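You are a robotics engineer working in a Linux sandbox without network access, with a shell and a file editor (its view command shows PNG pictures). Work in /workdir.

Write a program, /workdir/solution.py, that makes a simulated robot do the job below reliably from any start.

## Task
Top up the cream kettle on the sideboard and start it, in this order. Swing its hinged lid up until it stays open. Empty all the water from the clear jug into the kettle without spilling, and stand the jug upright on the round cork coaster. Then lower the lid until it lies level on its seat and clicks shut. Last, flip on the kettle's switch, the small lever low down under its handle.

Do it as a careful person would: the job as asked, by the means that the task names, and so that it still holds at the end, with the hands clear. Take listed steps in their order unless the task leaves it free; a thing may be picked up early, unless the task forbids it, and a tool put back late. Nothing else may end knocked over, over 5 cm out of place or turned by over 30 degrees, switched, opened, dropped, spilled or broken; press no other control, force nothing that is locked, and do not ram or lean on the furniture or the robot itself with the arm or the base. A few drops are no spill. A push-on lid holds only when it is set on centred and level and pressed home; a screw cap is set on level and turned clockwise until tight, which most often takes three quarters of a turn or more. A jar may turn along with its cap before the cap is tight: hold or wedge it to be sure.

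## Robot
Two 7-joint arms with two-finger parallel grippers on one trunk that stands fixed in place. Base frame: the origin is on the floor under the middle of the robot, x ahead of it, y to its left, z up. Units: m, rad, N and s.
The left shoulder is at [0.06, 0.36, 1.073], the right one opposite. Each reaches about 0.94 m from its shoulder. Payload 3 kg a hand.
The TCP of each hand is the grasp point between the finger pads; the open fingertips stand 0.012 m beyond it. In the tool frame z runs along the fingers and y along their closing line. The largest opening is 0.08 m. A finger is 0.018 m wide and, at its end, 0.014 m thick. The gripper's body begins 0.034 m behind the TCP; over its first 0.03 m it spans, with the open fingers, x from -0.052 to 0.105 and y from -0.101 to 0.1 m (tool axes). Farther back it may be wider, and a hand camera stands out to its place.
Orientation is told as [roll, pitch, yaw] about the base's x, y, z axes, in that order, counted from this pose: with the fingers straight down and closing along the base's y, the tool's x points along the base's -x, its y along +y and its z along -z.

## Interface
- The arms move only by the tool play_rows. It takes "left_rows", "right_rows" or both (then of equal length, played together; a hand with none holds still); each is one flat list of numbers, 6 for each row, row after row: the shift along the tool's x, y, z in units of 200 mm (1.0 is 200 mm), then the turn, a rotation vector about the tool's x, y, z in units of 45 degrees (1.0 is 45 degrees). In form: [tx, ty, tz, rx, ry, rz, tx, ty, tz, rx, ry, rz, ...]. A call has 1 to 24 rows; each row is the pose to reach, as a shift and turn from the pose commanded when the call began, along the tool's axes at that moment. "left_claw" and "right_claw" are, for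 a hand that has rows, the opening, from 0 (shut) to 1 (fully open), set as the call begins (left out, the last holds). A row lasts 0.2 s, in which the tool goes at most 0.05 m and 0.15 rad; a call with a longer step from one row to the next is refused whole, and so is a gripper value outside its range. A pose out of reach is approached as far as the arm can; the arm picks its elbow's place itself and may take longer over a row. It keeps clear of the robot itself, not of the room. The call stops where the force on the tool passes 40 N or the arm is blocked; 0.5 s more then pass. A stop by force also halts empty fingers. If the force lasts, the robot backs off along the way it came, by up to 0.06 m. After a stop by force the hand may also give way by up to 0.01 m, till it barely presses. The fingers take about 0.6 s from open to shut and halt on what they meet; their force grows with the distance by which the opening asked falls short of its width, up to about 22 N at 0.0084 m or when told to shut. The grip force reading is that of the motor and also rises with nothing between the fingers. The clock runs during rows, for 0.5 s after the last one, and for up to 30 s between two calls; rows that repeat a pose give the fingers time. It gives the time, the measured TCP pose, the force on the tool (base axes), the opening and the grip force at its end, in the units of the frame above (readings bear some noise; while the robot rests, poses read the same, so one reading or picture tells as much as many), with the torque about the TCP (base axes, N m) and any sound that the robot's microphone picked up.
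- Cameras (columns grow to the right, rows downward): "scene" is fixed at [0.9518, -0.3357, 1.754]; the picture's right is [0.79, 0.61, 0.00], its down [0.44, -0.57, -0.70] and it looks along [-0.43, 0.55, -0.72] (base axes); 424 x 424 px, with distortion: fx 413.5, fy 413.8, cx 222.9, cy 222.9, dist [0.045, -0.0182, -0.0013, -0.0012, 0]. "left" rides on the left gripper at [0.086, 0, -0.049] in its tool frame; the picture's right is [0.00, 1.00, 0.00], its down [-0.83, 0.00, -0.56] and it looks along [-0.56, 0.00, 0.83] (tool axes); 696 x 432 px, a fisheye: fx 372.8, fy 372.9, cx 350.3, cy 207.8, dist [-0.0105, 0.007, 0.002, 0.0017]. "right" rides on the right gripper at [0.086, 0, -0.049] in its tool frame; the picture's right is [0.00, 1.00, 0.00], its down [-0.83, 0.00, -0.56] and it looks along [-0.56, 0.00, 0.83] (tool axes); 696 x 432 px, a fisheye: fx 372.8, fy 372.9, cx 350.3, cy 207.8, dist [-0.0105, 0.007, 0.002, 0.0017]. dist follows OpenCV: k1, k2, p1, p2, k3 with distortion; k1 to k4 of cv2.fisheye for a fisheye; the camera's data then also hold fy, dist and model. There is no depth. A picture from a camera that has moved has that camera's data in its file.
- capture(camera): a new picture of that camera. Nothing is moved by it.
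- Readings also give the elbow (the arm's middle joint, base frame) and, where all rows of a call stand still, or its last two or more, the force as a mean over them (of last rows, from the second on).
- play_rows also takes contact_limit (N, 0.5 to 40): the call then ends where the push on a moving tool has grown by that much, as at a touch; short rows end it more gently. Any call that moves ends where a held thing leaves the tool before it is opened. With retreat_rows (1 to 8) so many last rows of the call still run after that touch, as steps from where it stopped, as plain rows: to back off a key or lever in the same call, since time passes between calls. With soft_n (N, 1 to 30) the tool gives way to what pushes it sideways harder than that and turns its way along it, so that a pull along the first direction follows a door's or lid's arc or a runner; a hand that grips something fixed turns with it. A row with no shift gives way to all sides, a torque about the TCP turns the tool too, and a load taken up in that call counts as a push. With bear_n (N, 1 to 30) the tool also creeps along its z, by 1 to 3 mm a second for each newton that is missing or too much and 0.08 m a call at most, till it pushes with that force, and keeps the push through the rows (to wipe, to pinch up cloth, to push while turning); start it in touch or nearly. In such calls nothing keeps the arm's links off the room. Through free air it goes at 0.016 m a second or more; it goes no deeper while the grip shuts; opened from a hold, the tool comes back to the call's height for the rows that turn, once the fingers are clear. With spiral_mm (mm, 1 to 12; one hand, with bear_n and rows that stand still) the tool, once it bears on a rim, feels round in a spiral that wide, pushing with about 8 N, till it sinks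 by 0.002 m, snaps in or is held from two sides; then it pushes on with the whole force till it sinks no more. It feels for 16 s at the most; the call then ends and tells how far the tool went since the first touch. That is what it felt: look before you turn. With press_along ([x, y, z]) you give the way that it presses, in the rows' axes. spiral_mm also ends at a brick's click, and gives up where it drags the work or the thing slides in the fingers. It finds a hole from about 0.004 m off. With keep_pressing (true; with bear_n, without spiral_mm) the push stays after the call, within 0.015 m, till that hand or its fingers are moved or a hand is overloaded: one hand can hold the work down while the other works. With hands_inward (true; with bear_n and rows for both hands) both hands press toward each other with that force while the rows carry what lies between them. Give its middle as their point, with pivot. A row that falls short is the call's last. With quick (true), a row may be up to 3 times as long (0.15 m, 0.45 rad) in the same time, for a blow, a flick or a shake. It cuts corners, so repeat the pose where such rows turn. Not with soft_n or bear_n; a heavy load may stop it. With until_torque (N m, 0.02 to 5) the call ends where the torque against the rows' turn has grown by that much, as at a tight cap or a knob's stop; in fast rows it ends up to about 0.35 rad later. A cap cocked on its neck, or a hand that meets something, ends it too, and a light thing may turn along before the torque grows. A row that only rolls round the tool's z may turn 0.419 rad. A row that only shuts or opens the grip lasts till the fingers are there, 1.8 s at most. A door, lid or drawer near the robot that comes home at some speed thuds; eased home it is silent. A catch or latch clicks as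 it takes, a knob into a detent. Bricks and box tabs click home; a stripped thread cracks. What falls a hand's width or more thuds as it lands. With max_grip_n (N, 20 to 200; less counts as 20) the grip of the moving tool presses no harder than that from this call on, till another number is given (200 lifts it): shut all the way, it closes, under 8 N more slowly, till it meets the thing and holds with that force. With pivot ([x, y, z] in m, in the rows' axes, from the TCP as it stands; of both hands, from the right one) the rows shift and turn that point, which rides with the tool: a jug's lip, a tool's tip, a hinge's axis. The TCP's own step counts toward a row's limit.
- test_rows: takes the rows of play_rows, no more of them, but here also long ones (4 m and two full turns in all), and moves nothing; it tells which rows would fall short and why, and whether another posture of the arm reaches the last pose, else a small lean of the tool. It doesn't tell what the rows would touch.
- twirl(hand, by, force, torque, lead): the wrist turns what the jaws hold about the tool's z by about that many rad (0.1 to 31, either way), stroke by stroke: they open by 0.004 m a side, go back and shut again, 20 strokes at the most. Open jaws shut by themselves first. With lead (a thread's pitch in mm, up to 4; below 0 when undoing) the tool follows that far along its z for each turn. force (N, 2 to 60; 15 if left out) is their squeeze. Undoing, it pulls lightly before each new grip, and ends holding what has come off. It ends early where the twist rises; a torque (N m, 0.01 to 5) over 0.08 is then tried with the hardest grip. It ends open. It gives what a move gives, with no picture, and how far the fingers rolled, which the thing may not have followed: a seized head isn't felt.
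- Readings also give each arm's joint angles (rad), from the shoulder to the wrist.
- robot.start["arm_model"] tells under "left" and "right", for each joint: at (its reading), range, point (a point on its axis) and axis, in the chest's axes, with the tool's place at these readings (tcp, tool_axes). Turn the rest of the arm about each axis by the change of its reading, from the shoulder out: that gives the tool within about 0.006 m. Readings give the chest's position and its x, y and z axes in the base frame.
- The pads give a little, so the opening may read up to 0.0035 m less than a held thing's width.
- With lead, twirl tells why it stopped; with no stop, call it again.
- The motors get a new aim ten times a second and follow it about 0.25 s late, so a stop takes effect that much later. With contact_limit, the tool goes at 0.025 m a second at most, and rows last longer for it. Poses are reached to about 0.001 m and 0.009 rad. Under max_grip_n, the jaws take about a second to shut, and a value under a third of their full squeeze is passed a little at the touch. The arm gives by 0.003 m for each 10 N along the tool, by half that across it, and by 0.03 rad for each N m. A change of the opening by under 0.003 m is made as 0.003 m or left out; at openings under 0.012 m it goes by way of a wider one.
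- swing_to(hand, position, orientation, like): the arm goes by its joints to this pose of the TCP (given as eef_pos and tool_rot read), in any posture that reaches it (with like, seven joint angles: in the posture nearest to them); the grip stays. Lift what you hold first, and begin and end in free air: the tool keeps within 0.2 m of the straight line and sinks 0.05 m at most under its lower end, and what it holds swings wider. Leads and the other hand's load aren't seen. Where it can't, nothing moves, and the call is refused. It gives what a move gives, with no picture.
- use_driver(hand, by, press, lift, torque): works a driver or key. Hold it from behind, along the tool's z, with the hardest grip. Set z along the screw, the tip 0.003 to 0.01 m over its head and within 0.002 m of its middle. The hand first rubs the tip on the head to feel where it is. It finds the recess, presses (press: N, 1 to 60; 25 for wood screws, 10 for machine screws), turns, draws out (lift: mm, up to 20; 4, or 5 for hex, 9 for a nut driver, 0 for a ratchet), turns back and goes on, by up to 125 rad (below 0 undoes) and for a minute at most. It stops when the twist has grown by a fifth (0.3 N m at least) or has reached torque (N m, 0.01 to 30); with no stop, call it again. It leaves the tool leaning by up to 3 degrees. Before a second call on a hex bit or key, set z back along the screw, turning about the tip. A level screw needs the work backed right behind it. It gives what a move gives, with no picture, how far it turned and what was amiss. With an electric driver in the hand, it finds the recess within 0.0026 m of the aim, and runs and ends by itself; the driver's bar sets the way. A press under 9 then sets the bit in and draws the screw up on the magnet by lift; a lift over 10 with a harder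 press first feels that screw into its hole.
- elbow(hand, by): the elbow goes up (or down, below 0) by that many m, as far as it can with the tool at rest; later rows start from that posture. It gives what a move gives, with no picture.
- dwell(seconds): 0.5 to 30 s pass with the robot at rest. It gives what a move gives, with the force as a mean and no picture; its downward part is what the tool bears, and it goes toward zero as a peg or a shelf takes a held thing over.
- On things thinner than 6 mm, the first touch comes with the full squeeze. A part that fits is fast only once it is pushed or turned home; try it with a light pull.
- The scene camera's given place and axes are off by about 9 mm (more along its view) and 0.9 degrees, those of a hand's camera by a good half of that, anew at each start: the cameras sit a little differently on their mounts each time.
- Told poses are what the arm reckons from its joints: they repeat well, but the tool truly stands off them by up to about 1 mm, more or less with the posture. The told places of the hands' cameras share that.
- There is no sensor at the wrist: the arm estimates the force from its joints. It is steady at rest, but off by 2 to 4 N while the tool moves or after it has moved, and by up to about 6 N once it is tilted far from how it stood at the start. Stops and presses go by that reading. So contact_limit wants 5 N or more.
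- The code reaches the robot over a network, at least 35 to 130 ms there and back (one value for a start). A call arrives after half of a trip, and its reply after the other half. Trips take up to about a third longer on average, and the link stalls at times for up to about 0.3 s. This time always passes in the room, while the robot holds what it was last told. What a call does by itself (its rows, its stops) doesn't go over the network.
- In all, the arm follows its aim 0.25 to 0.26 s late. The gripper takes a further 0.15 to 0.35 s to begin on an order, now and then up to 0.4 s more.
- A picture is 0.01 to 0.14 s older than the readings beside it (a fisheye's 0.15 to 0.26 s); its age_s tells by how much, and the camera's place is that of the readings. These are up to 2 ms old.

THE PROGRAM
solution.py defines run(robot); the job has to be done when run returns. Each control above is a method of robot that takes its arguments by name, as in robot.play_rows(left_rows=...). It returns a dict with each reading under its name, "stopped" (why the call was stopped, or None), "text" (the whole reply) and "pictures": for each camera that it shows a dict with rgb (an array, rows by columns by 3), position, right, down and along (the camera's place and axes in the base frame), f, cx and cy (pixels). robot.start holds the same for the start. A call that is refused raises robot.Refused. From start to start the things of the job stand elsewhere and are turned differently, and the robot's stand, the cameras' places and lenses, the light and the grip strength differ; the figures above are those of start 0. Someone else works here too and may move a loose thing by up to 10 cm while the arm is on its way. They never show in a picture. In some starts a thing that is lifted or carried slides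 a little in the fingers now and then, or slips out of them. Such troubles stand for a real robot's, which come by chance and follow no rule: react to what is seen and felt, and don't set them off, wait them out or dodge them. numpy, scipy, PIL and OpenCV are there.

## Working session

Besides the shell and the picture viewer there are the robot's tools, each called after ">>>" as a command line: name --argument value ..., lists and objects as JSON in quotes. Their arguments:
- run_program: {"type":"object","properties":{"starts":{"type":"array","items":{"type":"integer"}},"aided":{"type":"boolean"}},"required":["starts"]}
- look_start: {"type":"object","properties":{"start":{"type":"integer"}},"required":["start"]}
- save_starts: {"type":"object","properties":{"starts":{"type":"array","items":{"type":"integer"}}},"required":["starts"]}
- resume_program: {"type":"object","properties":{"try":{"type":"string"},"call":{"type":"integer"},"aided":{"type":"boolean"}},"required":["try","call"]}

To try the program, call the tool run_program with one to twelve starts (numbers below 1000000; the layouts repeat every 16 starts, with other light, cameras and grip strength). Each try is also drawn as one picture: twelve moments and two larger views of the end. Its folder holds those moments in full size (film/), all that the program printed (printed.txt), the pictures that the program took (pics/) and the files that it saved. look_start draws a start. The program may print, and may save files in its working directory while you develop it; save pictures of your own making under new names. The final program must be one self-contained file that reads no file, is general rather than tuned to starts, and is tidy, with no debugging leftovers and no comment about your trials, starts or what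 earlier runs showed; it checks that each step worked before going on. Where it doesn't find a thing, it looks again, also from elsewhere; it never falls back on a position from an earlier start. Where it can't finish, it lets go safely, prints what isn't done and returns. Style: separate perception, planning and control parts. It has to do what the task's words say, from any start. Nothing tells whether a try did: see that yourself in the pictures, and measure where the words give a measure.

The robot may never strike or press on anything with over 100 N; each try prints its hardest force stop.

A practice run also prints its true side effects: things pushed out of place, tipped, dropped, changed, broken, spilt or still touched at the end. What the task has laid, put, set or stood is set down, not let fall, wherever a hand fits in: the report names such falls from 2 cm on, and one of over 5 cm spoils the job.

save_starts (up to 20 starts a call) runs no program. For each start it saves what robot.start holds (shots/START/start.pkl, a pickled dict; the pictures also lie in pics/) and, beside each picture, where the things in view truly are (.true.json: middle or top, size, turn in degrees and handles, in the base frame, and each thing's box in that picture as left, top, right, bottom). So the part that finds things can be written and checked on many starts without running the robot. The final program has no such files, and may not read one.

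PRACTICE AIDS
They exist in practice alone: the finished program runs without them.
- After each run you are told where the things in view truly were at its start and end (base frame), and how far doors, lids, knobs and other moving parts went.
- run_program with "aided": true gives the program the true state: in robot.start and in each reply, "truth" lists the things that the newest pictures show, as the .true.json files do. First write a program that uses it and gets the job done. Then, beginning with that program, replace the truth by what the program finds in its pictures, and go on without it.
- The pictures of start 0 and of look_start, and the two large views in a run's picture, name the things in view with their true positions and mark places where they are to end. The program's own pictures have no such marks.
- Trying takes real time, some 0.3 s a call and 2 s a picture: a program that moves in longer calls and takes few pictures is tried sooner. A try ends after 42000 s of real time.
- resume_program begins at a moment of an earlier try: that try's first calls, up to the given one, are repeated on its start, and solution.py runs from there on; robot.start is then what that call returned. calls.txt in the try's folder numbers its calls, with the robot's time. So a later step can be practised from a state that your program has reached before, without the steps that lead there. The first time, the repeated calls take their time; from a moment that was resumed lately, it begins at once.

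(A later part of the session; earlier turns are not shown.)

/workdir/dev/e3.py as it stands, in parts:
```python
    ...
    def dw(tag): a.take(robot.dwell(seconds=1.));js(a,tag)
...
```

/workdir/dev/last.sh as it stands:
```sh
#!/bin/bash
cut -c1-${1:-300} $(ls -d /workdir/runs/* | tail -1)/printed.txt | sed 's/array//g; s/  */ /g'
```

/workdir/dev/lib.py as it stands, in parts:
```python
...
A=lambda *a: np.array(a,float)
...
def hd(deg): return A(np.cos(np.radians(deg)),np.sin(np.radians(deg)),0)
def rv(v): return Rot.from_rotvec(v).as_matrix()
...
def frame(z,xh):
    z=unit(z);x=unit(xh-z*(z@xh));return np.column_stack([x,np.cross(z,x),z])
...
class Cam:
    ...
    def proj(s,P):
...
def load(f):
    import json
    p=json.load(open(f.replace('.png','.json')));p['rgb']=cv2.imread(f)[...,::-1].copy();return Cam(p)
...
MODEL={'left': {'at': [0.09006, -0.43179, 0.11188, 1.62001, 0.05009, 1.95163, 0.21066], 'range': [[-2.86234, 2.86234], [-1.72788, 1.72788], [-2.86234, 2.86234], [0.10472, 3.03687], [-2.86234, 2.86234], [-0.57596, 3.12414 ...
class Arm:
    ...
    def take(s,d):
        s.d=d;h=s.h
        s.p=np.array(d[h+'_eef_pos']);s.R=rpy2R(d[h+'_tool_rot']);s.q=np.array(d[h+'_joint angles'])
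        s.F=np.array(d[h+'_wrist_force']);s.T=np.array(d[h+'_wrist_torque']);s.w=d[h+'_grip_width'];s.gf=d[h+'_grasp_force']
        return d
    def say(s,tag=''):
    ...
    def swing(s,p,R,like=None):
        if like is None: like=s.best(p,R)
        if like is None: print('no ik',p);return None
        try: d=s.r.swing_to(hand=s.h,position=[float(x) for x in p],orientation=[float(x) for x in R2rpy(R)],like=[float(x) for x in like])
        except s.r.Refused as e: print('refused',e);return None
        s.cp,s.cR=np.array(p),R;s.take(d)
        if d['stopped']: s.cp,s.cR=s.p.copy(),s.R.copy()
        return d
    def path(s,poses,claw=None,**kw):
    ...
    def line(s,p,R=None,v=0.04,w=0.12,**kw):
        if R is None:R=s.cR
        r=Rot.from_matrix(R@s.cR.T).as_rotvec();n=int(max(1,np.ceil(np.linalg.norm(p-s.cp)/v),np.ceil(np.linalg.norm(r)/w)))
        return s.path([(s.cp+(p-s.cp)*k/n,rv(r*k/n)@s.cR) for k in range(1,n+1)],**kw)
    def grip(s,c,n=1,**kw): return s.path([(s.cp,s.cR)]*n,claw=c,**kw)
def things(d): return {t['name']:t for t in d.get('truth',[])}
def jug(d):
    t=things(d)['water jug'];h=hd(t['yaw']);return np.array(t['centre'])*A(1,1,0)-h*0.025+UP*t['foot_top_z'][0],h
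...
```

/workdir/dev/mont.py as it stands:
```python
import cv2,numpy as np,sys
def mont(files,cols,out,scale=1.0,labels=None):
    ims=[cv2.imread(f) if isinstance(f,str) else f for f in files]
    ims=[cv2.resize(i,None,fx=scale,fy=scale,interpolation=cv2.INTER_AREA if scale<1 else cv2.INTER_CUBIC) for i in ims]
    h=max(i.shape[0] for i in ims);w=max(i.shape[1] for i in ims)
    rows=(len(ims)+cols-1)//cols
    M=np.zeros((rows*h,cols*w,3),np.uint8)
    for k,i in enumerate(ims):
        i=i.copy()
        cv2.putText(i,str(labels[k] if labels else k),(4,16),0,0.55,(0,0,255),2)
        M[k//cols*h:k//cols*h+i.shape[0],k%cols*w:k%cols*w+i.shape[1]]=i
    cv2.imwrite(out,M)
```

```bash
cd /workdir; dev/last.sh | head -18
```

```text
at rim t6.1 p[0.725 0.453 1.007] F[ 0.4 -0.2 -1.4] T[0.02 0.03 0.16] w0.0399 0.0 q[-0.1 0.4 -0. 1.6 0. 1.1 0.8] ([0.751, 0.406, 0.925], -123.0, 0, 0.82, 'hInTool', ([106., -49., 54.]), 'cInTool', ([ 25., -48., 82.])) 
gripped t9.0 p[0.725 0.453 1.008] F[-0.6 -1.8 -1. ] T[-0.14 -0.24 -0.05] w0.0053 22.0 q[-0.1 0.4 -0. 1.6 0. 1.1 0.8] ([0.751, 0.406, 0.925], -122.0, 0, 0.82, 'hInTool', ([104., -49., 54.]), 'cInTool', ([ 24., -47., 83.])) 
lifted t12.1 p[0.725 0.453 1.047] F[ 0.1 0.9 -11.8] T[0.17 0.37 0.05] w0.005 22.0 q[-0.1 0.4 -0. 1.6 0. 1.2 0.8] ([0.747, 0.412, 0.96], -121.0, 5, 0.85, 'hInTool', ([103., -47., 59.]), 'cInTool', ([ 23., -41., 87.])) 
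lowered t14.8 p[0.725 0.453 1.032] F[ 0.6 0.6 -12. ] T[0.12 0.42 0.12] w0.005 22.2 q[-0.1 0.4 -0. 1.6 0. 1.1 0.8] ([0.747, 0.412, 0.945], -121.0, 5, 0.834, 'hInTool', ([104., -47., 58.]), 'cInTool', ([ 23., -41., 87.])) 
moved t21.7 p[0.728 0.308 1.032] F[ 1.3 0.2 -11.3] T[ 0.11 -0.3 0.19] w0.0055 21.9 q[-0.2 0.4 0.3 1.6 -0.2 1.1 -1.2] ([0.685, 0.325, 0.945], 102.0, 6, 0.833, 'hInTool', ([104., -45., 60.]), 'cInTool', ([ 24., -39., 87.])) 
down t24.4 p[0.729 0.309 1.016] F[ 5.4 0.8 -0.2] T[ 0.08 -0.38 0.04] w0.005 21.9 q[-0.2 0.4 0.3 1.6 -0.2 1.1 -1.2] ([0.686, 0.325, 0.929], 102.0, 5, 0.818, 'hInTool', ([104., -47., 59.]), 'cInTool', ([ 23., -41., 87.])) 
released t29.4 p[0.726 0.308 1.129] F[ 1.3 0.9 -1.1] T[-0.09 0.13 0.1 ] w0.0399 0.1 q[-0.2 0.4 0.3 1.4 -0.1 1.4 -1.2] ([0.697, 0.326, 0.925], 102.0, 0, 0.82, 'hInTool', ([103., -29., 175.]), 'cInTool', ([ 23., -26., 204.])) 
[[ 0.22372243 -0.0205301 0.97443665]
 [ 0.1604141 -0.9853683 -0.05759014]
 [ 0.96136132 0.16919759 -0.21715568]]
above t35.6 p[0.602 0.406 1.157] F[ 0.8 -2.3 -3. ] T[-0.17 -0.29 0.33] w0.0399 0.1 q[-0.7 -0.4 0.6 2.4 2.6 0.4 0.9] ([0.697, 0.326, 0.925], 102.0, 0, 0.82, 'hInTool', ([-179., -34., 120.]), 'cInTool', ([-215., 38., 147.])) 
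pre t39.6 p[0.602 0.408 0.983] F[ 0.2 -1.9 -3.8] T[-0.14 -0.29 0.22] w0.0399 0.1 q[-1.7 -0.4 1.6 2.6 2.9 0.9 0.7] ([0.697, 0.326, 0.925], 102.0, 0, 0.82, 'hInTool', ([-10., -5., 82.]), 'cInTool', ([-47., 68., 111.])) 
at handle t42.4 p[0.621 0.407 0.981] F[-1.1 -3. -1.6] T[-0.1 -0.2 0.3] w0.034 0.0 q[-1.9 -0.2 1.8 2.5 2.9 0.8 0.6] ([0.697, 0.326, 0.925], 102.0, 0, 0.82, 'hInTool', ([-12., -4., 63.]), 'cInTool', ([-49., 68., 92.])) 
gripped t45.2 p[0.621 0.407 0.981] F[-1.1 -2.9 -1.7] T[-0.1 -0.21 0.29] w0.0 16.9 q[-1.9 -0.2 1.8 2.5 2.9 0.8 0.6] ([0.697, 0.326, 0.925], 102.0, 0, 0.82, 'hInTool', ([-12., -4., 63.]), 'cInTool', ([-49., 68., 92.])) 
lifted t48.1 p[0.621 0.407 1.01 ] F[-0.7 -2.1 -2.5] T[ 0. -0.45 0.22] w0.0 16.7 q[-1.5 -0.1 1.4 2.5 2.8 0.7 0.5] ([0.697, 0.326, 0.925], 102.0, 0, 0.82, 'hInTool', ([-40., -9., 70.]), 'cInTool', ([-77., 63., 98.])) 
lifted t50.9 p[0.622 0.407 1.04 ] F[-0.7 -3.1 -3.9] T[-0.13 -0.41 0.18] w0.0 17.3 q[-1.4 -0.3 1.3 2.5 2.8 0.7 0.7] ([0.697, 0.326, 0.925], 102.0, 0, 0.82, 'hInTool', ([-69., -15., 76.]), 'cInTool', ([-106., 58., 104.])) 
lifted t56.0 p[0.623 0.407 1.18 ] F[-0.6 -2.6 -2.3] T[-0.25 -0.19 0.22] w0.0 17.0 q[-1. -0.5 0.9 2.4 2.4 0.5 1.2] ([0.697, 0.326, 0.925], 102.0, 0, 0.82, 'hInTool', ([-204., -38., 107.]), 'cInTool', ([-240., 34., 135.])) 
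tilt20 t59.2 p[0.622 0.407 1.18 ] F[-1.4 -1.8 -3. ] T[-0.15 -0.23 0.15] w0.0 17.7 q[-1.1 -0.5 1. 2.3 2.3 0.4 1. ] ([0.697, 0.326, 0.925], 102.0, 0, 0.82, 'hInTool', ([-195., 37., 123.]), 'cInTool', ([-204., 119., 146.])) 
```

```bash
cd /workdir; grep "at handle" runs/005_start0/printed.txt | cut -c280-; sed -n 17,28p runs/005_start0/calls.txt
```

```text
17 34.0 s swing_to
18 35.6 s dwell
19 38.1 s play_rows
20 39.6 s dwell
21 39.7 s capture
22 40.9 s play_rows
23 42.4 s dwell
24 42.5 s capture
25 43.7 s play_rows
26 45.2 s dwell
27 46.6 s play_rows
28 48.1 s dwell
```

```bash
cd /workdir; python3 - <<'E'
s=open('dev/lib.py').read()
s=s.replace("        s.d=d;h=s.h\n","""        s.d=d;h=s.h
        ex={k:v for k,v in d.items() if not k.startswith(('left_','right_','chest','left joints','right joints')) and k not in('text','pictures','truth','clock','arm_model','stops so far') and v}
        if ex: print('   !!',ex)
""")
open('dev/lib.py','w').write(s)
s=open('dev/e3.py').read().split('\n')
open('dev/e4.py','w').write('\n'.join(s[:3]+s[11:14]+["    z=R[:,2];a.line(p-z*0.002,v=0.01,claw=0.42);print(a.d['text']);a.line(p-z*0.002,v=0.01);dw('at handle');robot.capture(camera='left')"]+s[16:]))
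E
cat dev/lib.py dev/e4.py > solution.py
```

```text
(no output)
```

>>> resume_program --try "005_start0" --call 21 --aided true

```text
start 0: the program ran to its end; ended at 77 s after 28 calls; force stops 0; side effects: none; picture: runs/006_start0/film.png
truly, at the start (base frame, m): kettle lid middle [0.862, 0.14, 1.035], turned to -0.0 degrees (shut 0.0, open 82.0); water jug middle [0.751, 0.406, 0.925], turned -123.0 degrees; kettle middle [0.881, 0.12, 0.934], turned -45.0 degrees; coaster middle [0.603, 0.469, 0.823], turned 126.0 degrees; kettle switch middle [0.83, 0.035, 0.858], turned to 0.0 degrees (shut 0.0, open 14.0)
truly, at the end (base frame, m): kettle lid middle [0.862, 0.14, 1.035], turned to -0.0 degrees (shut 0.0, open 82.0); water jug middle [0.697, 0.326, 0.925], turned 102.0 degrees; kettle middle [0.881, 0.12, 0.934], turned -45.0 degrees; coaster middle [0.603, 0.469, 0.823], turned 126.0 degrees; kettle switch middle [0.83, 0.035, 0.858], turned to 0.0 degrees (shut 0.0, open 14.0); candlestick middle [0.595, 0.672, 0.89], turned -135.0 degrees
truly, parts that move: kettle lid turns from 0 (shut) to 82 (open) degrees: -0 at the start, -0 to -0 on the way, -0 at the end; kettle switch turns from 0 (shut) to 14 (open) degrees: 0 at the start, 0 to 0 on the way, 0 at the end; top sideboard drawer slides from 0 (shut) to 318 (open) mm: 0 at the start, 0 to 0 on the way, 0 at the end
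 33.]), 'cInTool', array([-60.,  64.,  63.])) 
lifted    t52.6 p[0.654 0.406 1.015] F[-0.4 -3.  -2.5] T[-0.07 -0.24  0.2 ] w0.0 17.3 q[-2.7 -0.1  2.6  2.4  2.8  0.7  0.4] ([0.697, 0.326, 0.925], 102.0, 0, 0.82, 'hInTool', array([-52., -12.,  40.]), 'cInTool', array([-88.,  60.,  70.])) 
lifted    t57.7 p[0.654 0.406 1.154] F[ 0.4 -3.  -2.1] T[-0.17 -0.29  0.21] w0.0 17.0 q[-2.4  0.2  2.3  2.2  2.8  0.3  0.3] ([0.697, 0.326, 0.925], 102.0, 0, 0.82, 'hInTool', array([-186.,  -36.,   70.]), 'cInTool', array([-222.,   36.,  100.])) 
tilt20    t61.1 p[0.655 0.408 1.156] F[ 0.  -2.5 -1.9] T[-0.24 -0.24  0.22] w0.0 17.4 q[-2.9  0.1  2.8  2.2  2.9  0.2  0.1] ([0.697, 0.326, 0.925], 102.0, 0, 0.82, 'hInTool', array([-184.,   25.,   83.]), 'cInTool', array([-197.,  106.,  109.])) 
   !! {'left hand out of reach, approached as far as the arm can': 'row 2 (row 2: joint 1, 5 at its end (1 is at the shoulder); short by 0.002 m and 0.07 rad)'}
tilt40    t63.6 p[0.655 0.409 1.156] F[ 0.1 -2.8 -2.7] T[-0.1  -0.36  0.29] w0.0 17.3 q[-2.9  0.1  2.8  2.1  2.9  0.1  0. ] ([0.697, 0.326, 0.925], 102.0, 0, 0.82, 'hInTool', array([-181.,   39.,   86.]), 'cInTool', array([-188.,  120.,  111.])) 
   !! {'left hand out of reach, approached as far as the arm can': 'row 2 (row 2: joint 1, 5 at its end (1 is at the shoulder); short by 0.002 m and 0.07 rad)'}
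tilt60    t66.1 p[0.656 0.411 1.156] F[-1.2 -1.6 -2.2] T[-0.09 -0.41  0.24] w0.0 17.0 q[-2.9  0.1  2.8  2.1  2.9  0.1 -0. ] ([0.697, 0.326, 0.925], 102.0, 0, 0.82, 'hInTool', array([-176.,   53.,   89.]), 'cInTool', array([-177.,  135.,  114.])) 
   !! {'left hand out of reach, approached as far as the arm can': 'row 2 (row 2: joint 1, 5 at its end (1 is at the shoulder); short by 0.002 m and 0.07 rad)'}
tilt70    t68.6 p[0.656 0.413 1.156] F[-1.1 -1.8 -2.2] T[-0.09 -0.33  0.21] w0.0 17.1 q[-2.9  0.1  2.8  2.1  2.9  0.1 -0.1] ([0.697, 0.326, 0.925], 102.0, 0, 0.82, 'hInTool', array([-171.,   65.,   90.]), 'cInTool', array([-167.,  147.,  115.])) 
tilt40    t72.5 p[0.656 0.412 1.156] F[-1.4 -1.7 -2.7] T[-0.27 -0.35  0.41] w0.0 17.4 q[-2.4  0.2  2.4  2.2  2.6  0.3  0.5] ([0.697, 0.326, 0.925], 102.0, 0, 0.82, 'hInTool', array([-187.,  -37.,   70.]), 'cInTool', array([-225.,   33.,  103.])) 
tilt0     t76.6 p[0.656 0.413 1.156] F[ 0.5 -2.8 -2.8] T[-0.27 -0.13  0.33] w0.0 17.2 q[-2.2  0.3  2.1  2.3  2.6  0.6  1.1] ([0.697, 0.326, 0.925], 102.0, 0, 0.82, 'hInTool', array([-130., -154.,   27.]), 'cInTool', array([-205., -129.,   60.]))
```

```bash
cd /workdir; dev/last.sh | head -5
```

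```text
 !! {'left hand out of reach, approached as far as the arm can': 'row 7 (row 7: joint 1, 5 at its end (1 is at the shoulder); short by 0.01 m and 0.017 rad)'}
clock: 41.7
left_eef_pos: [0.6537, 0.4052, 0.9555]
left_tool_rot: [0.663, 1.281, -2.55]
left_wrist_force: [-0.2, -1.8, -2.4]
```

```bash
cd /workdir; mkdir -p src; cat > src/a_head.py <<'E'
"""Top up the kettle from the glass jug, stand the jug on the coaster, shut the lid and switch on.

The file has four parts: geometry and the sizes of the things, perception, planning and control.
Lengths are in m and angles in rad, unless a name or a helper says degrees.
"""
from collections import namedtuple

import cv2
import numpy as np
from scipy.ndimage import map_coordinates
from scipy.optimize import least_squares
from scipy.spatial.transform import Rotation

# ======================================================================================
# Geometry
# ======================================================================================

EX, EY, UP = np.eye(3)
TOOL_DOWN = np.diag([-1.0, 1.0, -1.0])


def vec(*values):
    return np.array(values, float)


def unit(v):
    v = np.asarray(v, float)
    return v / np.linalg.norm(v, axis=-1, keepdims=True)


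def heading(degrees, dip=0.0):
    """Unit vector at this bearing, pointing `dip` degrees below the horizon."""
    a, d = np.radians(degrees), np.radians(dip)
    return vec(np.cos(a) * np.cos(d), np.sin(a) * np.cos(d), -np.sin(d))


def bearing(v):
    return np.degrees(np.arctan2(v[1], v[0]))


def wrap(degrees):
    return (degrees + 180.0) % 360.0 - 180.0


def from_rotvec(v):
    return Rotation.from_rotvec(v).as_matrix()


def to_rotvec(matrix):
    return Rotation.from_matrix(matrix).as_rotvec()


def turn(axis, degrees):
    return from_rotvec(np.asarray(axis) * np.radians(degrees))


def axes(z, x_hint):
    """Rotation with this z axis and its x axis as near to the hint as may be."""
    z = unit(z)
    x = unit(x_hint - z * (z @ x_hint))
    return np.column_stack([x, np.cross(z, x), z])


def circle(radius, z, count):
    a = np.arange(count) * 2 * np.pi / count
    return np.column_stack([radius * np.cos(a), radius * np.sin(a), np.full(count, z)])


class Pose:
    """A rigid motion; `a @ b` chains two of them and `pose(points)` maps points."""

    def __init__(self, p=(0.0, 0.0, 0.0), R=np.eye(3)):
        self.p, self.R = np.array(p, float), np.array(R, float)

    def __matmul__(self, other):
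        return Pose(self(other.p), self.R @ other.R)

    def __call__(self, points):
        return np.asarray(points, float) @ self.R.T + self.p

    @property
    def inv(self):
        return Pose(-self.R.T @ self.p, self.R.T)

    @property
    def yaw(self):
        """Bearing of the x axis in degrees, whatever the turn about the y axis."""
        return wrap(bearing(self.R[:, 1]) - 90.0)

    @property
    def tilt(self):
        return np.degrees(np.arccos(np.clip(self.R[2, 2], -1.0, 1.0)))

    def shifted(self, by):
        return Pose(self.p + by, self.R)

    def backed(self, distance):
        return self.shifted(-distance * self.R[:, 2])

    def turned(self, R, about):
        return Pose(about + R @ (self.p - about), R @ self.R)

    def gap(self, other):
        """Distance and angle to another pose."""
        return np.linalg.norm(other.p - self.p), np.linalg.norm(to_rotvec(other.R @ self.R.T))


def chain(poses, step=0.03, swing=0.1):
    """Closely spaced poses along the straight ways between the given ones, less the first."""
    result = []
    for a, b in zip(poses, poses[1:]):
        distance, angle = a.gap(b)
        count = int(max(1, np.ceil(distance / step - 1e-6), np.ceil(angle / swing - 1e-6)))
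        rotation = to_rotvec(b.R @ a.R.T)
        result += [Pose(a.p + (b.p - a.p) * k, from_rotvec(rotation * k) @ a.R)
                   for k in np.arange(1, count + 1) / count]
    return result


E
cat > src/d_kin.py <<'E'
# ======================================================================================
# Planning: the arm and the room
# ======================================================================================

class Kinematics:
    """One arm's kinematics, for many postures at once, and the balls that cover its links."""

    TOOL_BALLS = np.array(
        [[0, 0, -0.245, 0.05], [0, 0, -0.2, 0.055], [0, 0, -0.14, 0.05], [-0.06, 0, -0.125, 0.035],
         [0.05, 0, -0.09, 0.025], [0.095, 0, -0.065, 0.03]]
        + [[0, y, z, r] for y in (-0.075, -0.038, 0, 0.038, 0.075) for z, r in ((-0.06, 0.028), (-0.085, 0.032))])
    RADII = np.r_[[0.07, 0.07, 0.06, 0.06, 0.06, 0.06, 0.06, 0.04, 0.04, 0.055, 0.05], TOOL_BALLS[:, 3]]

    def __init__(self, model, chest):
        self.zero = np.array(model["at"])
        self.low, self.high = np.array(model["range"]).T
        self.points = chest(model["point"])
        self.axes = unit(model["axis"]) @ chest.R.T
        self.tool = chest @ Pose(model["tcp"], Rotation.from_matrix(np.array(model["tool_axes"]).T).as_matrix())
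        self.cross = np.array([np.cross(a, np.eye(3)).T for a in self.axes])

    def forward(self, q):
        """TCP, tool axes, joint points and joint axes for postures of shape (n, 7)."""
        angle = (q - self.zero)[:, :, None, None]
        steps = np.eye(3) + np.sin(angle) * self.cross + (1 - np.cos(angle)) * (self.cross @ self.cross)
        R, t = np.broadcast_to(np.eye(3), (len(q), 3, 3)), np.zeros((len(q), 3))
        points, directions = [], []
        for i in range(7):
            points.append(R @ self.points[i] + t)
            directions.append(R @ self.axes[i])
            R = R @ steps[:, i]
            t = points[-1] - R @ self.points[i]
        return R @ self.tool.p + t, R @ self.tool.R, np.stack(points, 1), np.stack(directions, 1)

    def pose(self, q):
        p, R, _, _ = self.forward(q[None])
        return Pose(p[0], R[0])

    def solve(self, pose, q, rounds):
        """Least joint motion from postures q to a pose, as the rows go; also what is left to it."""
        for k in range(rounds + 1):
            p, R, points, directions = self.forward(q)
            error = np.hstack([pose.p - p, 0.3 * to_rotvec(pose.R @ R.transpose(0, 2, 1))])
            miss = np.linalg.norm(error, axis=1)
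            if k == rounds or miss.max() < 3e-4:
                return q, miss
            Jt = np.concatenate([np.cross(directions, p[:, None] - points), 0.3 * directions], 2)
            damped = Jt.transpose(0, 2, 1) @ Jt + (2e-5 + 0.1 * miss ** 2)[:, None, None] * np.eye(6)
            dq = (Jt @ np.linalg.solve(damped, error[:, :, None]))[:, :, 0]
            dq *= np.minimum(1.0, 0.5 / (np.abs(dq).max(1, keepdims=True) + 1e-9))
            q = np.clip(q + dq, self.low, self.high)

    def postures(self, pose, count=80):
        """A spread of postures that reach a pose, with the shoulder facing forward."""
        low, high = np.r_[-1.5, -1.0, -1.5, 0.8, self.low[4:]], np.r_[1.5, 1.3, 1.5, 2.6, self.high[4:]]
        q, miss = self.solve(pose, np.random.RandomState(1).uniform(low, high, (count, 7)), 25)
        return q[miss < 1e-3]

    def slack(self, q):
        """Angle left to the nearest joint stop, or to the stretched elbow."""
        return np.minimum(np.minimum(q - self.low, self.high - q).min(-1), q[..., 3] - 0.55)

    def balls(self, q):
        p, R, points, directions = self.forward(q)
        shoulder, upper, elbow, wrist = points[:, 0], points[:, 2], points[:, 3], points[:, 4]
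        back = directions[:, 4] * np.sign(np.sum(directions[:, 4] * (elbow - wrist), 1, keepdims=True))
        hinge, side = directions[:, 3], directions[:, 5]
        links = [shoulder + 0.45 * (upper - shoulder), shoulder + 0.75 * (upper - shoulder),
                 elbow + 0.055 * hinge, elbow - 0.055 * hinge,
                 wrist + 0.34 * back, wrist + 0.28 * back, wrist + 0.21 * back,
                 wrist + 0.14 * back + 0.07 * side, wrist + 0.07 * back + 0.085 * side,
                 wrist, wrist + 0.08 * side]
        tool = p[:, None] + self.TOOL_BALLS[:, :3] @ R.transpose(0, 2, 1)
        return np.concatenate([np.stack(links, 1), tool], 1)


E
cat > dev/t1.py <<'E'
import sys,time;sys.path.insert(0,'/workdir/dev')
import lib
from mont import *
exec(open('/workdir/src/a_head.py').read()+open('/workdir/src/d_kin.py').read())
k=Kinematics(lib.MODEL['left'],Pose((0,0,1.073)))
q=np.array([[-1,-0.5,0.9,2.4,2.4,0.5,1.2]]);P=k.pose(q[0]);s=heading(192)
for t in range(5,71,5):
    q,m=k.solve(P.turned(turn(-s,t),P.p),q,3)
    if t in(20,40,60,70):print(t,q.round(2),m)
q=np.array([[-0.11,0.82,0.93,1.79,-2.42,1.74,-0.97]]);P=k.pose(q[0])
for p in chain([P,P.shifted(UP*.15)]): q,m=k.solve(p,q,3)
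print(q.round(3),'true [-0.218, 0.606, 1.066, 1.742, -2.281, 1.6, -1.15]')
t=time.time();print(len(k.postures(P)),time.time()-t)
ims=[]
for f,q in (('003_start0/pics/025_scene.png',[-1.6,0.39,1.62,2.02,-0.62,0.6,-2.82]),('003_start0/film/06_24s.png',[-1.14,1.12,1.55,1.9,-0.96,0.27,-3.36]),('003_start0/film/04_17s.png',[0.6,0.98,0.32,1.32,-1.96,1.87,-0.93])):
    c=lib.load('/workdir/runs/003_start0/pics/025_scene.png');im=cv2.resize(cv2.imread('/workdir/runs/'+f),(636,636))
    B=k.balls(np.array([q]))[0]
    for b,r in zip(B,k.RADII):
        cv2.circle(im,tuple(int(x*1.5) for x in c.proj(b)),int(1.5*r*c.f[0]/((b-c.o)@c.R[:,2])),(0,0,255),1)
    ims.append(im)
mont(ims,3,'/workdir/dev/a.png')
E
python3 dev/t1.py
```

```text
20 [[-1.08 -0.54  1.02  2.36  2.3   0.36  1.05]] [0.00010776]
40 [[-1.18 -0.61  1.15  2.32  2.22  0.24  0.9 ]] [0.00025318]
60 [[-1.29 -0.72  1.27  2.3   2.15  0.15  0.77]] [7.82460273e-07]
70 [[-1.33 -0.8   1.32  2.29  2.12  0.12  0.71]] [1.12726641e-06]
[[-0.222  0.616  1.076  1.737 -2.297  1.605 -1.153]] true [-0.218, 0.606, 1.066, 1.742, -2.281, 1.6, -1.15]
41 0.009966373443603516
```

View /workdir/dev/a.png

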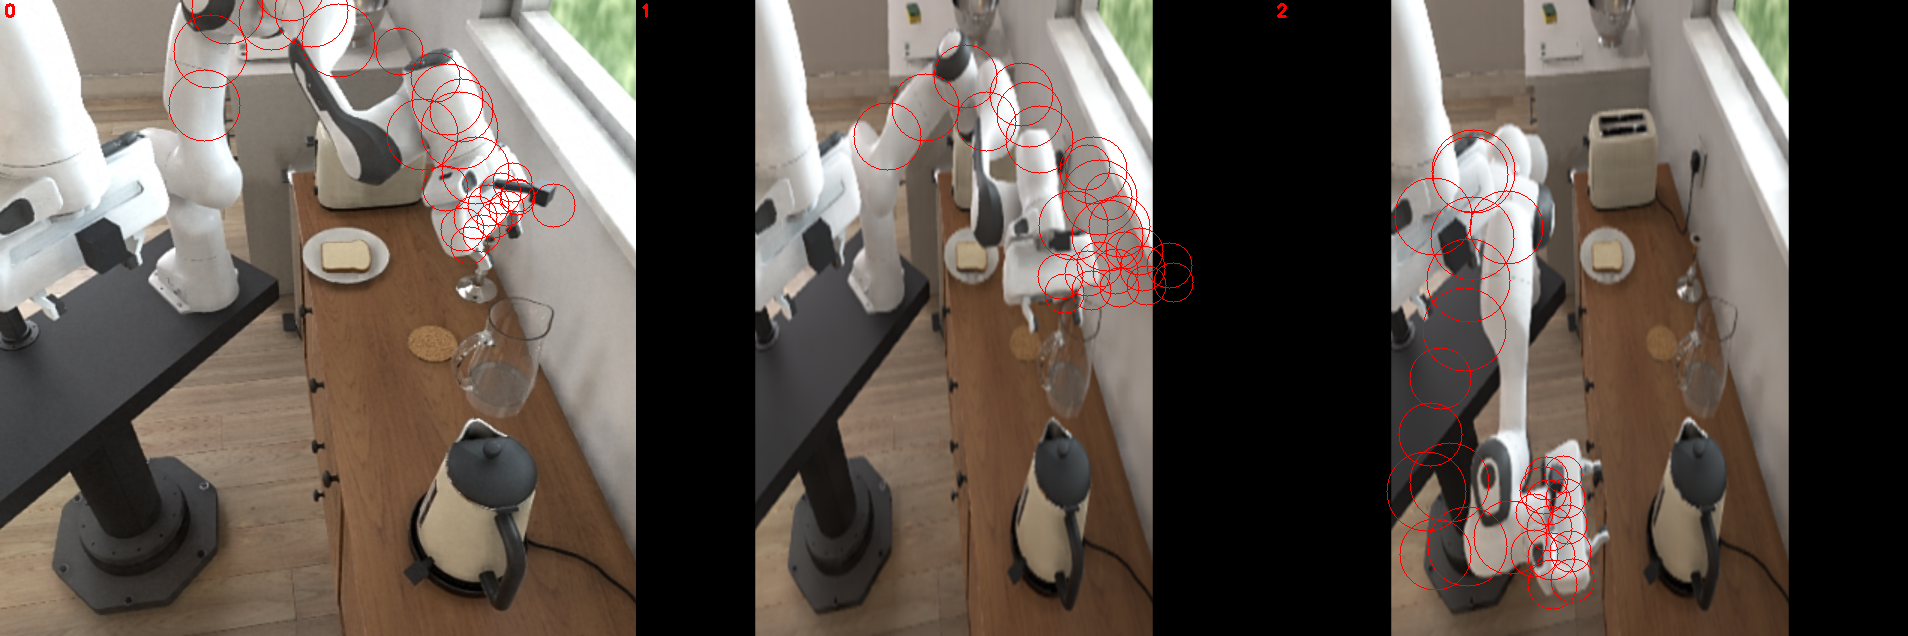

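```bash
cd /workdir; sed -i 's/hinge, side = directions\[:, 3\], directions\[:, 5\]/hinge, side = directions[:, 3], -directions[:, 5]/' src/d_kin.py
cat > dev/t2.py <<'E'
import sys,time;sys.path.insert(0,'/workdir/dev')
import lib
exec(open('/workdir/src/a_head.py').read()+open('/workdir/src/d_kin.py').read())
k=Kinematics(lib.MODEL['left'],Pose((0,0,1.073)))
def best(poses):
    q=k.postures(poses[0],150)
    if not len(q): return -9,None,None
    Q=[q];s=k.slack(q)
    for p in chain(poses,0.04,0.15):
        q,m=k.solve(p,q,4);s=np.minimum(s,np.where(m<1e-3,k.slack(q),-1));Q.append(q)
        s=np.where(k.balls(q)[:,2:4,2].min(1)>1.05,s,np.minimum(s,-0.5))
    i=s.argmax();return s[i],Q[0][i],Q[-1][i]
if __name__=='__main__':
 for K in (vec(0.86,0.142,0.82),vec(0.825,0.177,0.82),vec(0.86,0.213,0.82)):
  print(K)
  for hy in (105,120,135,150):
   for dip in (0,15):
    row=[]
    for u,v in ((0.22,-0.08),(0.22,0.02),(0.22,0.12),(0.32,-0.08),(0.32,0.02),(0.32,0.12),(0.42,0)):
        G=Pose((0.103,0,0.12),turn(EY,10)@turn(UP,-13)@turn(EX,dip)@axes(-EY,UP))
        J=Pose(K+heading(135)*u+heading(45)*v,turn(UP,hy))
        lip=vec(-0.062,0,0.21)
        def pour(t,z): R=turn(UP,125)@turn(EY,-t);return Pose(K+UP*z+heading(125)*0.02-R@lip,R)
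        g=J@G
        s,q0,q1=best([g.backed(0.06),g,g.shifted(UP*0.15),pour(60,0.28)@G,pour(110,0.24)@G])
        row.append(f'{s:5.2f}')
    print(hy,dip,' '.join(row),q0.round(1),q1.round(1))
E
python3 dev/t2.py
```

```text
[0.86  0.142 0.82 ]
105 0 -1.00 -1.00 -1.00 -1.00 -1.00 -1.00 -1.00 [-0.6  0.1 -0.1  2.9  2.5  1.5  0.3] [-2.4 -1.   2.4  0.5  2.5 -0.6 -0.4]
105 15 -9.00 -9.00 -1.00 -9.00 -1.00 -1.00 -1.00 [-0.5 -0.1 -0.1  2.8  2.4  1.   0.4] [-2.3 -1.1  2.2  0.6  2.5 -0.6 -0.3]
120 0  0.31  0.10 -1.00  0.01 -1.00 -1.00 -1.00 [ 1.4  0.8 -1.3  3.  -2.7  1.4  0.9] [ 0.9  1.2 -1.6  0.6 -2.8 -0.6 -0.8]Traceback (most recent call last):
  File "/workdir/dev/t2.py", line 27, in <module>
    print(hy,dip,' '.join(row),q0.round(1),q1.round(1))
                               ^^^^^^^^
AttributeError: 'NoneType' object has no attribute 'round'
```

```bash
cd /workdir; sed -i "s/,q0.round(1),q1.round(1))/)/; s/row.append(f'{s:5.2f}')/row.append(f'{s:5.2f}'+(f'({q0[4]:4.1f},{q0[5]:4.1f}>{q1[4]:4.1f},{q1[5]:4.1f})' if s>0 else ' '*21))/" dev/t2.py; python3 dev/t2.py
```

```text
[0.86  0.142 0.82 ]
105 0 -1.00                      -1.00                      -1.00                      -1.00                      -1.00                      -1.00                      -1.00                     
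105 15 -9.00                      -9.00                      -1.00                      -9.00                      -1.00                      -1.00                      -1.00                     
120 0  0.31(-2.3, 1.1>-0.9, 0.7)  0.10(-2.6, 1.2>-1.1, 0.8) -1.00                       0.01(-2.7, 1.5>-0.9, 0.7) -1.00                      -1.00                      -1.00                     
120 15  0.25(-2.6, 1.0>-0.9, 1.1)  0.04(-2.8, 0.9>-1.3, 1.3) -9.00                       0.01(-2.8, 0.9>-2.0, 1.6) -9.00                      -9.00                      -9.00                     
135 0  0.40(-1.8, 1.1>-2.0, 1.4)  0.48(-2.3, 1.4>-1.5, 1.0)  0.42(-2.4, 1.1>-1.1, 0.8)  0.13(-1.9, 1.1>-0.9, 0.7)  0.25(-2.4, 1.3>-1.1, 0.8)  0.19(-2.5, 1.2>-1.1, 0.8) -1.00                     
135 15  0.33(-2.0, 1.1>-2.0, 1.6)  0.42(-2.3, 1.0>-1.6, 1.4)  0.37(-2.4, 0.8>-1.1, 1.2)  0.09(-2.1, 0.8>-0.8, 1.0)  0.29(-2.5, 0.8>-0.9, 1.1)  0.13(-2.7, 0.9>-1.2, 1.2)  0.03(-2.7, 0.9>-2.0, 1.7)
150 0  0.49(-1.7, 1.7>-1.6, 1.1)  0.49(-1.9, 1.6>-1.6, 1.1)  0.49(-2.1, 1.5>-1.6, 1.1)  0.24(-1.3, 0.9>-1.0, 0.7)  0.38(-1.8, 1.0>-1.0, 0.7)  0.49(-2.2, 1.4>-1.6, 1.1)  0.10(-1.9, 1.2>-0.9, 0.7)
150 15  0.42(-1.6, 1.3>-1.6, 1.4)  0.42(-1.9, 1.2>-1.6, 1.4)  0.42(-2.0, 1.1>-1.5, 1.4)  0.18(-1.6, 0.9>-2.0, 1.6)  0.31(-1.9, 0.8>-0.9, 1.1)  0.42(-2.2, 1.0>-1.6, 1.4)  0.06(-2.1, 0.9>-0.8, 1.1)
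[0.825 0.177 0.82 ]
105 0 -1.00                      -1.00                      -1.00                      -1.00                      -1.00                      -1.00                      -1.00                     
105 15 -9.00                      -1.00                      -1.00                      -1.00                      -1.00                      -1.00                      -1.00                     
120 0  0.14(-2.5, 1.4>-1.3, 0.8) -1.00                      -1.00                      -1.00                      -1.00                      -1.00                      -1.00                     
120 15  0.13(-2.7, 1.1>-1.2, 1.1) -9.00                      -9.00                      -9.00                      -9.00                      -9.00                      -1.00                     
135 0  0.27(-1.8, 1.0>-1.0, 0.6)  0.38(-2.3, 1.3>-1.2, 0.8)  0.33(-2.4, 1.0>-1.0, 0.6) -1.00                       0.13(-2.5, 1.4>-1.3, 0.8)  0.06(-2.7, 1.3>-1.5, 0.9) -9.00                     
135 15  0.22(-2.1, 0.9>-0.9, 1.0)  0.36(-2.4, 1.0>-1.0, 1.0)  0.25(-2.6, 0.8>-1.2, 1.1) -1.00                       0.14(-2.7, 1.0>-1.4, 1.3)  0.00                      -9.00                     
150 0  0.37(-1.3, 1.0>-1.9, 1.3)  0.49(-1.8, 1.3>-1.3, 0.8)  0.56(-2.1, 1.4>-1.6, 1.0)  0.12(-1.3, 0.8>-1.0, 0.6)  0.26(-1.9, 1.1>-1.0, 0.6)  0.44(-2.1, 1.1>-1.0, 0.6) -1.00                     
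150 15  0.33(-1.6, 1.2>-1.9, 1.6)  0.46(-1.8, 0.8>-1.9, 1.6)  0.51(-2.1, 1.1>-1.6, 1.4)  0.05(-1.6, 0.8>-1.9, 1.6)  0.22(-2.0, 0.8>-0.9, 1.0)  0.41(-2.3, 1.0>-1.1, 1.1) -1.00                     
[0.86  0.213 0.82 ]
105 0 -1.00                      -1.00                      -1.00                      -1.00                      -1.00                      -1.00                      -1.00                     
105 15 -9.00                      -1.00                      -1.00                      -1.00                      -1.00                      -0.50                      -0.50                     
120 0  0.07(-2.7, 1.4>-1.5, 0.9) -1.00                      -1.00                      -1.00                      -1.00                      -1.00                      -1.00                     
120 15  0.02(-2.8, 1.0>-1.1, 1.0) -9.00                      -9.00                      -9.00                      -9.00                      -9.00                      -1.00                     
135 0  0.33(-2.0, 1.1>-1.0, 0.6)  0.36(-2.4, 1.2>-1.2, 0.7)  0.27(-2.5, 1.0>-1.0, 0.6)  0.04(-2.4, 1.5>-1.1, 0.6)  0.11(-2.7, 1.4>-1.5, 0.9)  0.02(-2.7, 1.2>-1.2, 0.7) -1.00                     
135 15  0.31(-2.2, 0.8>-0.9, 0.9)  0.32(-2.5, 0.9>-1.0, 1.0)  0.19(-2.6, 0.8>-1.3, 1.1)  0.06(-2.5, 0.9>-0.9, 0.9)  0.07(-2.8, 1.0>-1.1, 1.0) -9.00                      -9.00                     
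150 0  0.42(-1.9, 1.7>-1.7, 1.1)  0.52(-2.1, 1.5>-1.6, 0.9)  0.52(-2.2, 1.4>-1.6, 0.9)  0.19(-1.6, 1.0>-1.0, 0.6)  0.35(-2.0, 1.0>-1.0, 0.6)  0.46(-2.3, 1.1>-1.2, 0.7)  0.06(-2.3, 1.5>-1.2, 0.7)
150 15  0.37(-1.7, 1.1>-1.9, 1.5)  0.47(-2.0, 1.1>-1.6, 1.3)  0.47(-2.2, 1.0>-1.6, 1.3)  0.13(-1.8, 0.7>-0.9, 0.9)  0.29(-2.2, 1.0>-1.9, 1.5)  0.43(-2.4, 0.9>-1.2, 1.1)  0.07(-2.4, 0.9>-2.0, 1.6)
```

```bash
cd /workdir; cat > dev/glue.py <<'E'
KIN=Kinematics(MODEL['left'],Pose((0,0,1.073)))
def best(poses,qn=None):
    k=KIN;q=k.postures(poses[0],150)
    if not len(q): return -9,None,None
    Q=[q];s=k.slack(q)
    for p in chain(poses,0.04,0.15):
        q,m=k.solve(p,q,4);s=np.minimum(s,np.where(m<1e-3,k.slack(q),-1));Q.append(q)
        B=k.balls(q)
        s=np.where((B[:,2:4,2].min(1)>1.12)&((B[...,2]-k.RADII).min(1)>0.84),s,np.minimum(s,-0.5))
    i=(np.minimum(s,0.35)-0.02*np.abs(Q[0]-qn).sum(1)).argmax();return s[i],Q[0][i],Q[-1][i]
def go(a,P,**k): return a.line(P.p,P.R,**k)
E
cat > dev/e3.py <<'E'
def run(robot):
    a=Arm(robot);J,h=jug(robot.start);s=np.cross(UP,h)
    def dw(tag): js(a,tag)
    R=frame(-UP,h);p=J-s*0.0475+UP*0.187
    a.line(p+UP*0.07,R,claw=0.5);a.line(p,v=0.02)
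    a.grip(0)
    a.line(p+UP*0.025,v=0.01)
    S=A(0.86,0.142,0.82)+hd(135)*0.22;dy=np.radians(-92)
    a.path([(J+(S-J)*k+rv(UP*dy*k)@(p-J)+UP*0.025,rv(UP*dy*k)@R) for k in np.linspace(0,1,25)[1:]])
    a.line(a.cp-UP*0.023,v=0.01);a.grip(0.5);a.line(a.cp+UP*0.2);dw('released')
    J,h=jug(a.d);s=np.cross(UP,h)
    G=Pose((0.103,0,0.12),turn(EY,10)@turn(UP,-13)@turn(EX,8)@axes(-EY,UP)).backed(0.002)
    g=Pose(J,turn(UP,bearing(h)))@G
    pre=g.backed(0.08);hi=pre.shifted(UP*0.25);up=g.shifted(UP*0.2)
    m,q,_=best([hi,pre,g,up,up.turned(turn(-s,70),up.p)],a.q);print(m,q)
    a.swing(hi.p,hi.R,q);dw('above');go(a,pre,claw=0.42);dw('pre');robot.capture(camera='left');go(a,g,v=0.01);dw('at handle');robot.capture(camera='left')
    a.grip(0);dw('gripped')
    p=a.cp;R=a.cR
    a.line(p+UP*0.03,v=0.01);dw('lifted')
    a.line(p+UP*0.06,v=0.01);dw('lifted')
    a.line(p+UP*0.2,v=0.01);dw('lifted');robot.capture(camera='scene');robot.capture(camera='left')
    for t in (20,40,60,70,40,0):
        a.line(a.cp,rv(-s*np.radians(t))@R,w=0.07);dw(f'tilt{t}')
        if t==70: robot.capture(camera='scene');robot.capture(camera='left')
E
python3 - <<'E'
s=open('/workdir/dev/lib.py').read()
s+='''
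def js(a,tag):
    t=things(a.d).get('water jug');f=lambda v,n=0:','.join(f'{x:.{n}f}' for x in v)
    print(f"{tag} t{a.d['clock']} p {f(a.p,3)} F {f(a.F)} T {f(a.T,2)} w{a.w} {a.gf} q {f(a.q,1)}",f"| c {f(t['centre'],3)} yaw {t['yaw']} tilt {t['tilt']} z {t['foot_top_z'][0]} h {f(a.R.T@(np.array(t['handles'][0])-a.p)*1e3)} c {f(a.R.T@(np.array(t['centre'])-a.p)*1e3)}" if t else '')
'''
open('/workdir/dev/lib.py','w').write(s)
E
echo 'cd /workdir; cat dev/lib.py src/a_head.py src/d_kin.py dev/glue.py dev/$1.py > solution.py' > dev/x.sh; chmod +x dev/x.sh; dev/x.sh e3
```

```text
(no output)
```

>>> run_program --starts '[0]' --aided true

```text
start 0: the program ran to its end; ended at 42 s after 27 calls; force stops 0; side effects: jug is still touched; picture: runs/007_start0/film.png
truly, at the start (base frame, m): kettle lid middle [0.862, 0.14, 1.035], turned to -0.0 degrees (shut 0.0, open 82.0); water jug middle [0.751, 0.406, 0.925], turned -123.0 degrees; kettle middle [0.881, 0.12, 0.934], turned -45.0 degrees; coaster middle [0.603, 0.469, 0.823], turned 126.0 degrees; kettle switch middle [0.83, 0.035, 0.858], turned to 0.0 degrees (shut 0.0, open 14.0)
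truly, at the end (base frame, m): kettle lid middle [0.862, 0.14, 1.035], turned to -0.0 degrees (shut 0.0, open 82.0); water jug middle [0.685, 0.324, 1.095], turned 140.0 degrees; kettle middle [0.881, 0.12, 0.934], turned -45.0 degrees; coaster middle [0.603, 0.469, 0.823], turned 126.0 degrees; kettle switch middle [0.83, 0.035, 0.858], turned to 0.0 degrees (shut 0.0, open 14.0); candlestick middle [0.595, 0.672, 0.89], turned -135.0 degrees; kettle base middle [0.859, 0.142, 0.831], turned -45.0 degrees
truly, parts that move: kettle lid turns from 0 (shut) to 82 (open) degrees: -0 at the start, -0 to -0 on the way, -0 at the end; kettle switch turns from 0 (shut) to 14 (open) degrees: 0 at the start, 0 to 0 on the way, 0 at the end; top sideboard drawer slides from 0 (shut) to 318 (open) mm: 0 at the start, 0 to 0 on the way, 0 at the end
1,0.4,0.2,1.2,-0.1,1.6,-0.5 | c 0.698,0.326,0.925 yaw 147.0 tilt 0 z 0.82 h 102,-31,255 c 22,-28,284
0.48762527974616177 [ 0.14424716 -0.35444548  0.21685079  2.47090096 -1.68396783  1.07740102
 -0.82385371]
above t19.5 p 0.573,0.312,1.198 F -0,-0,-1 T 0.11,-0.10,-0.02 w0.0399 0.1 q 0.1,-0.4,0.2,2.5,-1.7,1.1,-0.8 | c 0.698,0.326,0.925 yaw 147.0 tilt 0 z 0.82 h -231,-42,105 c -270,30,128
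pre t21.5 p 0.573,0.313,0.948 F -0,-1,-1 T 0.02,-0.11,0.24 w0.034 0.0 q 0.1,0.2,0.3,2.5,-1.9,1.4,-0.2 | c 0.698,0.326,0.925 yaw 147.0 tilt 0 z 0.82 h 14,-0,81 c -26,72,103
at handle t23.7 p 0.631,0.367,0.940 F -1,0,-2 T -0.10,-0.31,-0.09 w0.034 0.1 q 0.1,0.3,0.2,2.4,-2.1,1.3,-0.3 | c 0.698,0.326,0.925 yaw 147.0 tilt 0 z 0.82 h 14,0,0 c -26,73,22
gripped t24.9 p 0.632,0.367,0.941 F 2,-1,0 T -0.28,-0.39,0.03 w0.0164 22.2 q 0.1,0.3,0.2,2.4,-2.1,1.3,-0.2 | c 0.697,0.327,0.925 yaw 147.0 tilt 0 z 0.82 h 14,-1,-0 c -26,70,22
lifted t26.3 p 0.630,0.367,0.969 F -1,-1,-11 T 0.52,0.16,-0.03 w0.0155 22.4 q 0.1,0.2,0.2,2.4,-2.1,1.2,-0.3 | c 0.689,0.324,0.937 yaw 142.0 tilt 11 z 0.817 h 12,1,0 c -41,66,16
lifted t27.8 p 0.631,0.367,1.000 F 0,0,-12 T 0.41,0.51,-0.16 w0.0208 22.1 q 0.1,0.1,0.2,2.4,-2.0,1.2,-0.4 | c 0.681,0.327,0.952 yaw 139.0 tilt 23 z 0.819 h 10,3,2 c -56,55,14
lifted t31.1 p 0.631,0.367,1.139 F -0,-1,-13 T 0.60,0.43,0.02 w0.0208 22.0 q 0.0,-0.1,0.2,2.4,-1.9,1.0,-0.7 | c 0.681,0.326,1.092 yaw 139.0 tilt 23 z 0.958 h 10,3,1 c -57,55,13
tilt20 t33.0 p 0.631,0.368,1.140 F -1,-0,-12 T 0.39,0.23,0.04 w0.021 21.4 q 0.0,-0.1,0.2,2.4,-1.8,1.0,-1.1 | c 0.665,0.338,1.073 yaw 138.0 tilt 43 z 0.933 h 10,4,1 c -57,55,15
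tilt40 t34.6 p 0.631,0.367,1.139 F 1,0,-12 T 0.20,0.16,0.05 w0.0158 22.0 q 0.0,-0.1,0.2,2.3,-1.7,1.0,-1.5 | c 0.659,0.343,1.067 yaw 140.0 tilt 49 z 0.927 h 8,0,1 c -43,67,17
tilt60 t36.2 p 0.631,0.366,1.140 F -1,0,-11 T -0.06,-0.18,-0.08 w0.0147 22.4 q 0.1,-0.1,0.2,2.3,-1.5,1.1,-1.9 | c 0.644,0.354,1.060 yaw 138.0 tilt 62 z 0.929 h 7,-0,2 c -36,71,19
tilt70 t37.4 p 0.631,0.367,1.139 F 0,0,-10 T -0.07,-0.14,0.14 w0.0145 22.2 q 0.1,-0.1,0.2,2.3,-1.5,1.2,-2.1 | c 0.633,0.362,1.057 yaw 135.0 tilt 72 z 0.938 h 8,-0,2 c -36,72,18
tilt40 t39.7 p 0.630,0.367,1.139 F -0,-0,-12 T 0.50,0.25,0.01 w0.0147 22.6 q 0.0,-0.1,0.2,2.3,-1.6,1.0,-1.5 | c 0.664,0.341,1.069 yaw 141.0 tilt 44 z 0.929 h 8,1,2 c -36,71,18
tilt0 t42.2 p 0.632,0.367,1.140 F 0,-0,-12 T 0.39,0.61,-0.04 w0.0189 22.0 q 0.0,-0.1,0.2,2.4,-1.9,1.0,-0.7 | c 0.684,0.324,1.095 yaw 140.0 tilt 18 z 0.965 h 8,2,2 c -54,59,13
```

```bash
cd /workdir; cat > dev/pics.py <<'E'
import sys,glob,os;sys.path.insert(0,'/workdir/dev')
from mont import *
run=sorted(glob.glob('/workdir/runs/'+(sys.argv[1] if len(sys.argv)>1 else '')+'*'))[-1]
fs=[f for f in sorted(glob.glob(run+'/pics/*.png')) if '/000_' not in f]
if len(sys.argv)>2: fs=eval('fs['+sys.argv[2]+']')
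sc=float(sys.argv[3]) if len(sys.argv)>3 else 0.7
mont(fs,int(sys.argv[4]) if len(sys.argv)>4 else 3,'/workdir/dev/a.png',sc,[os.path.basename(f)[:-4] for f in fs])
E
python3 dev/pics.py
```

```text
(no output)
```

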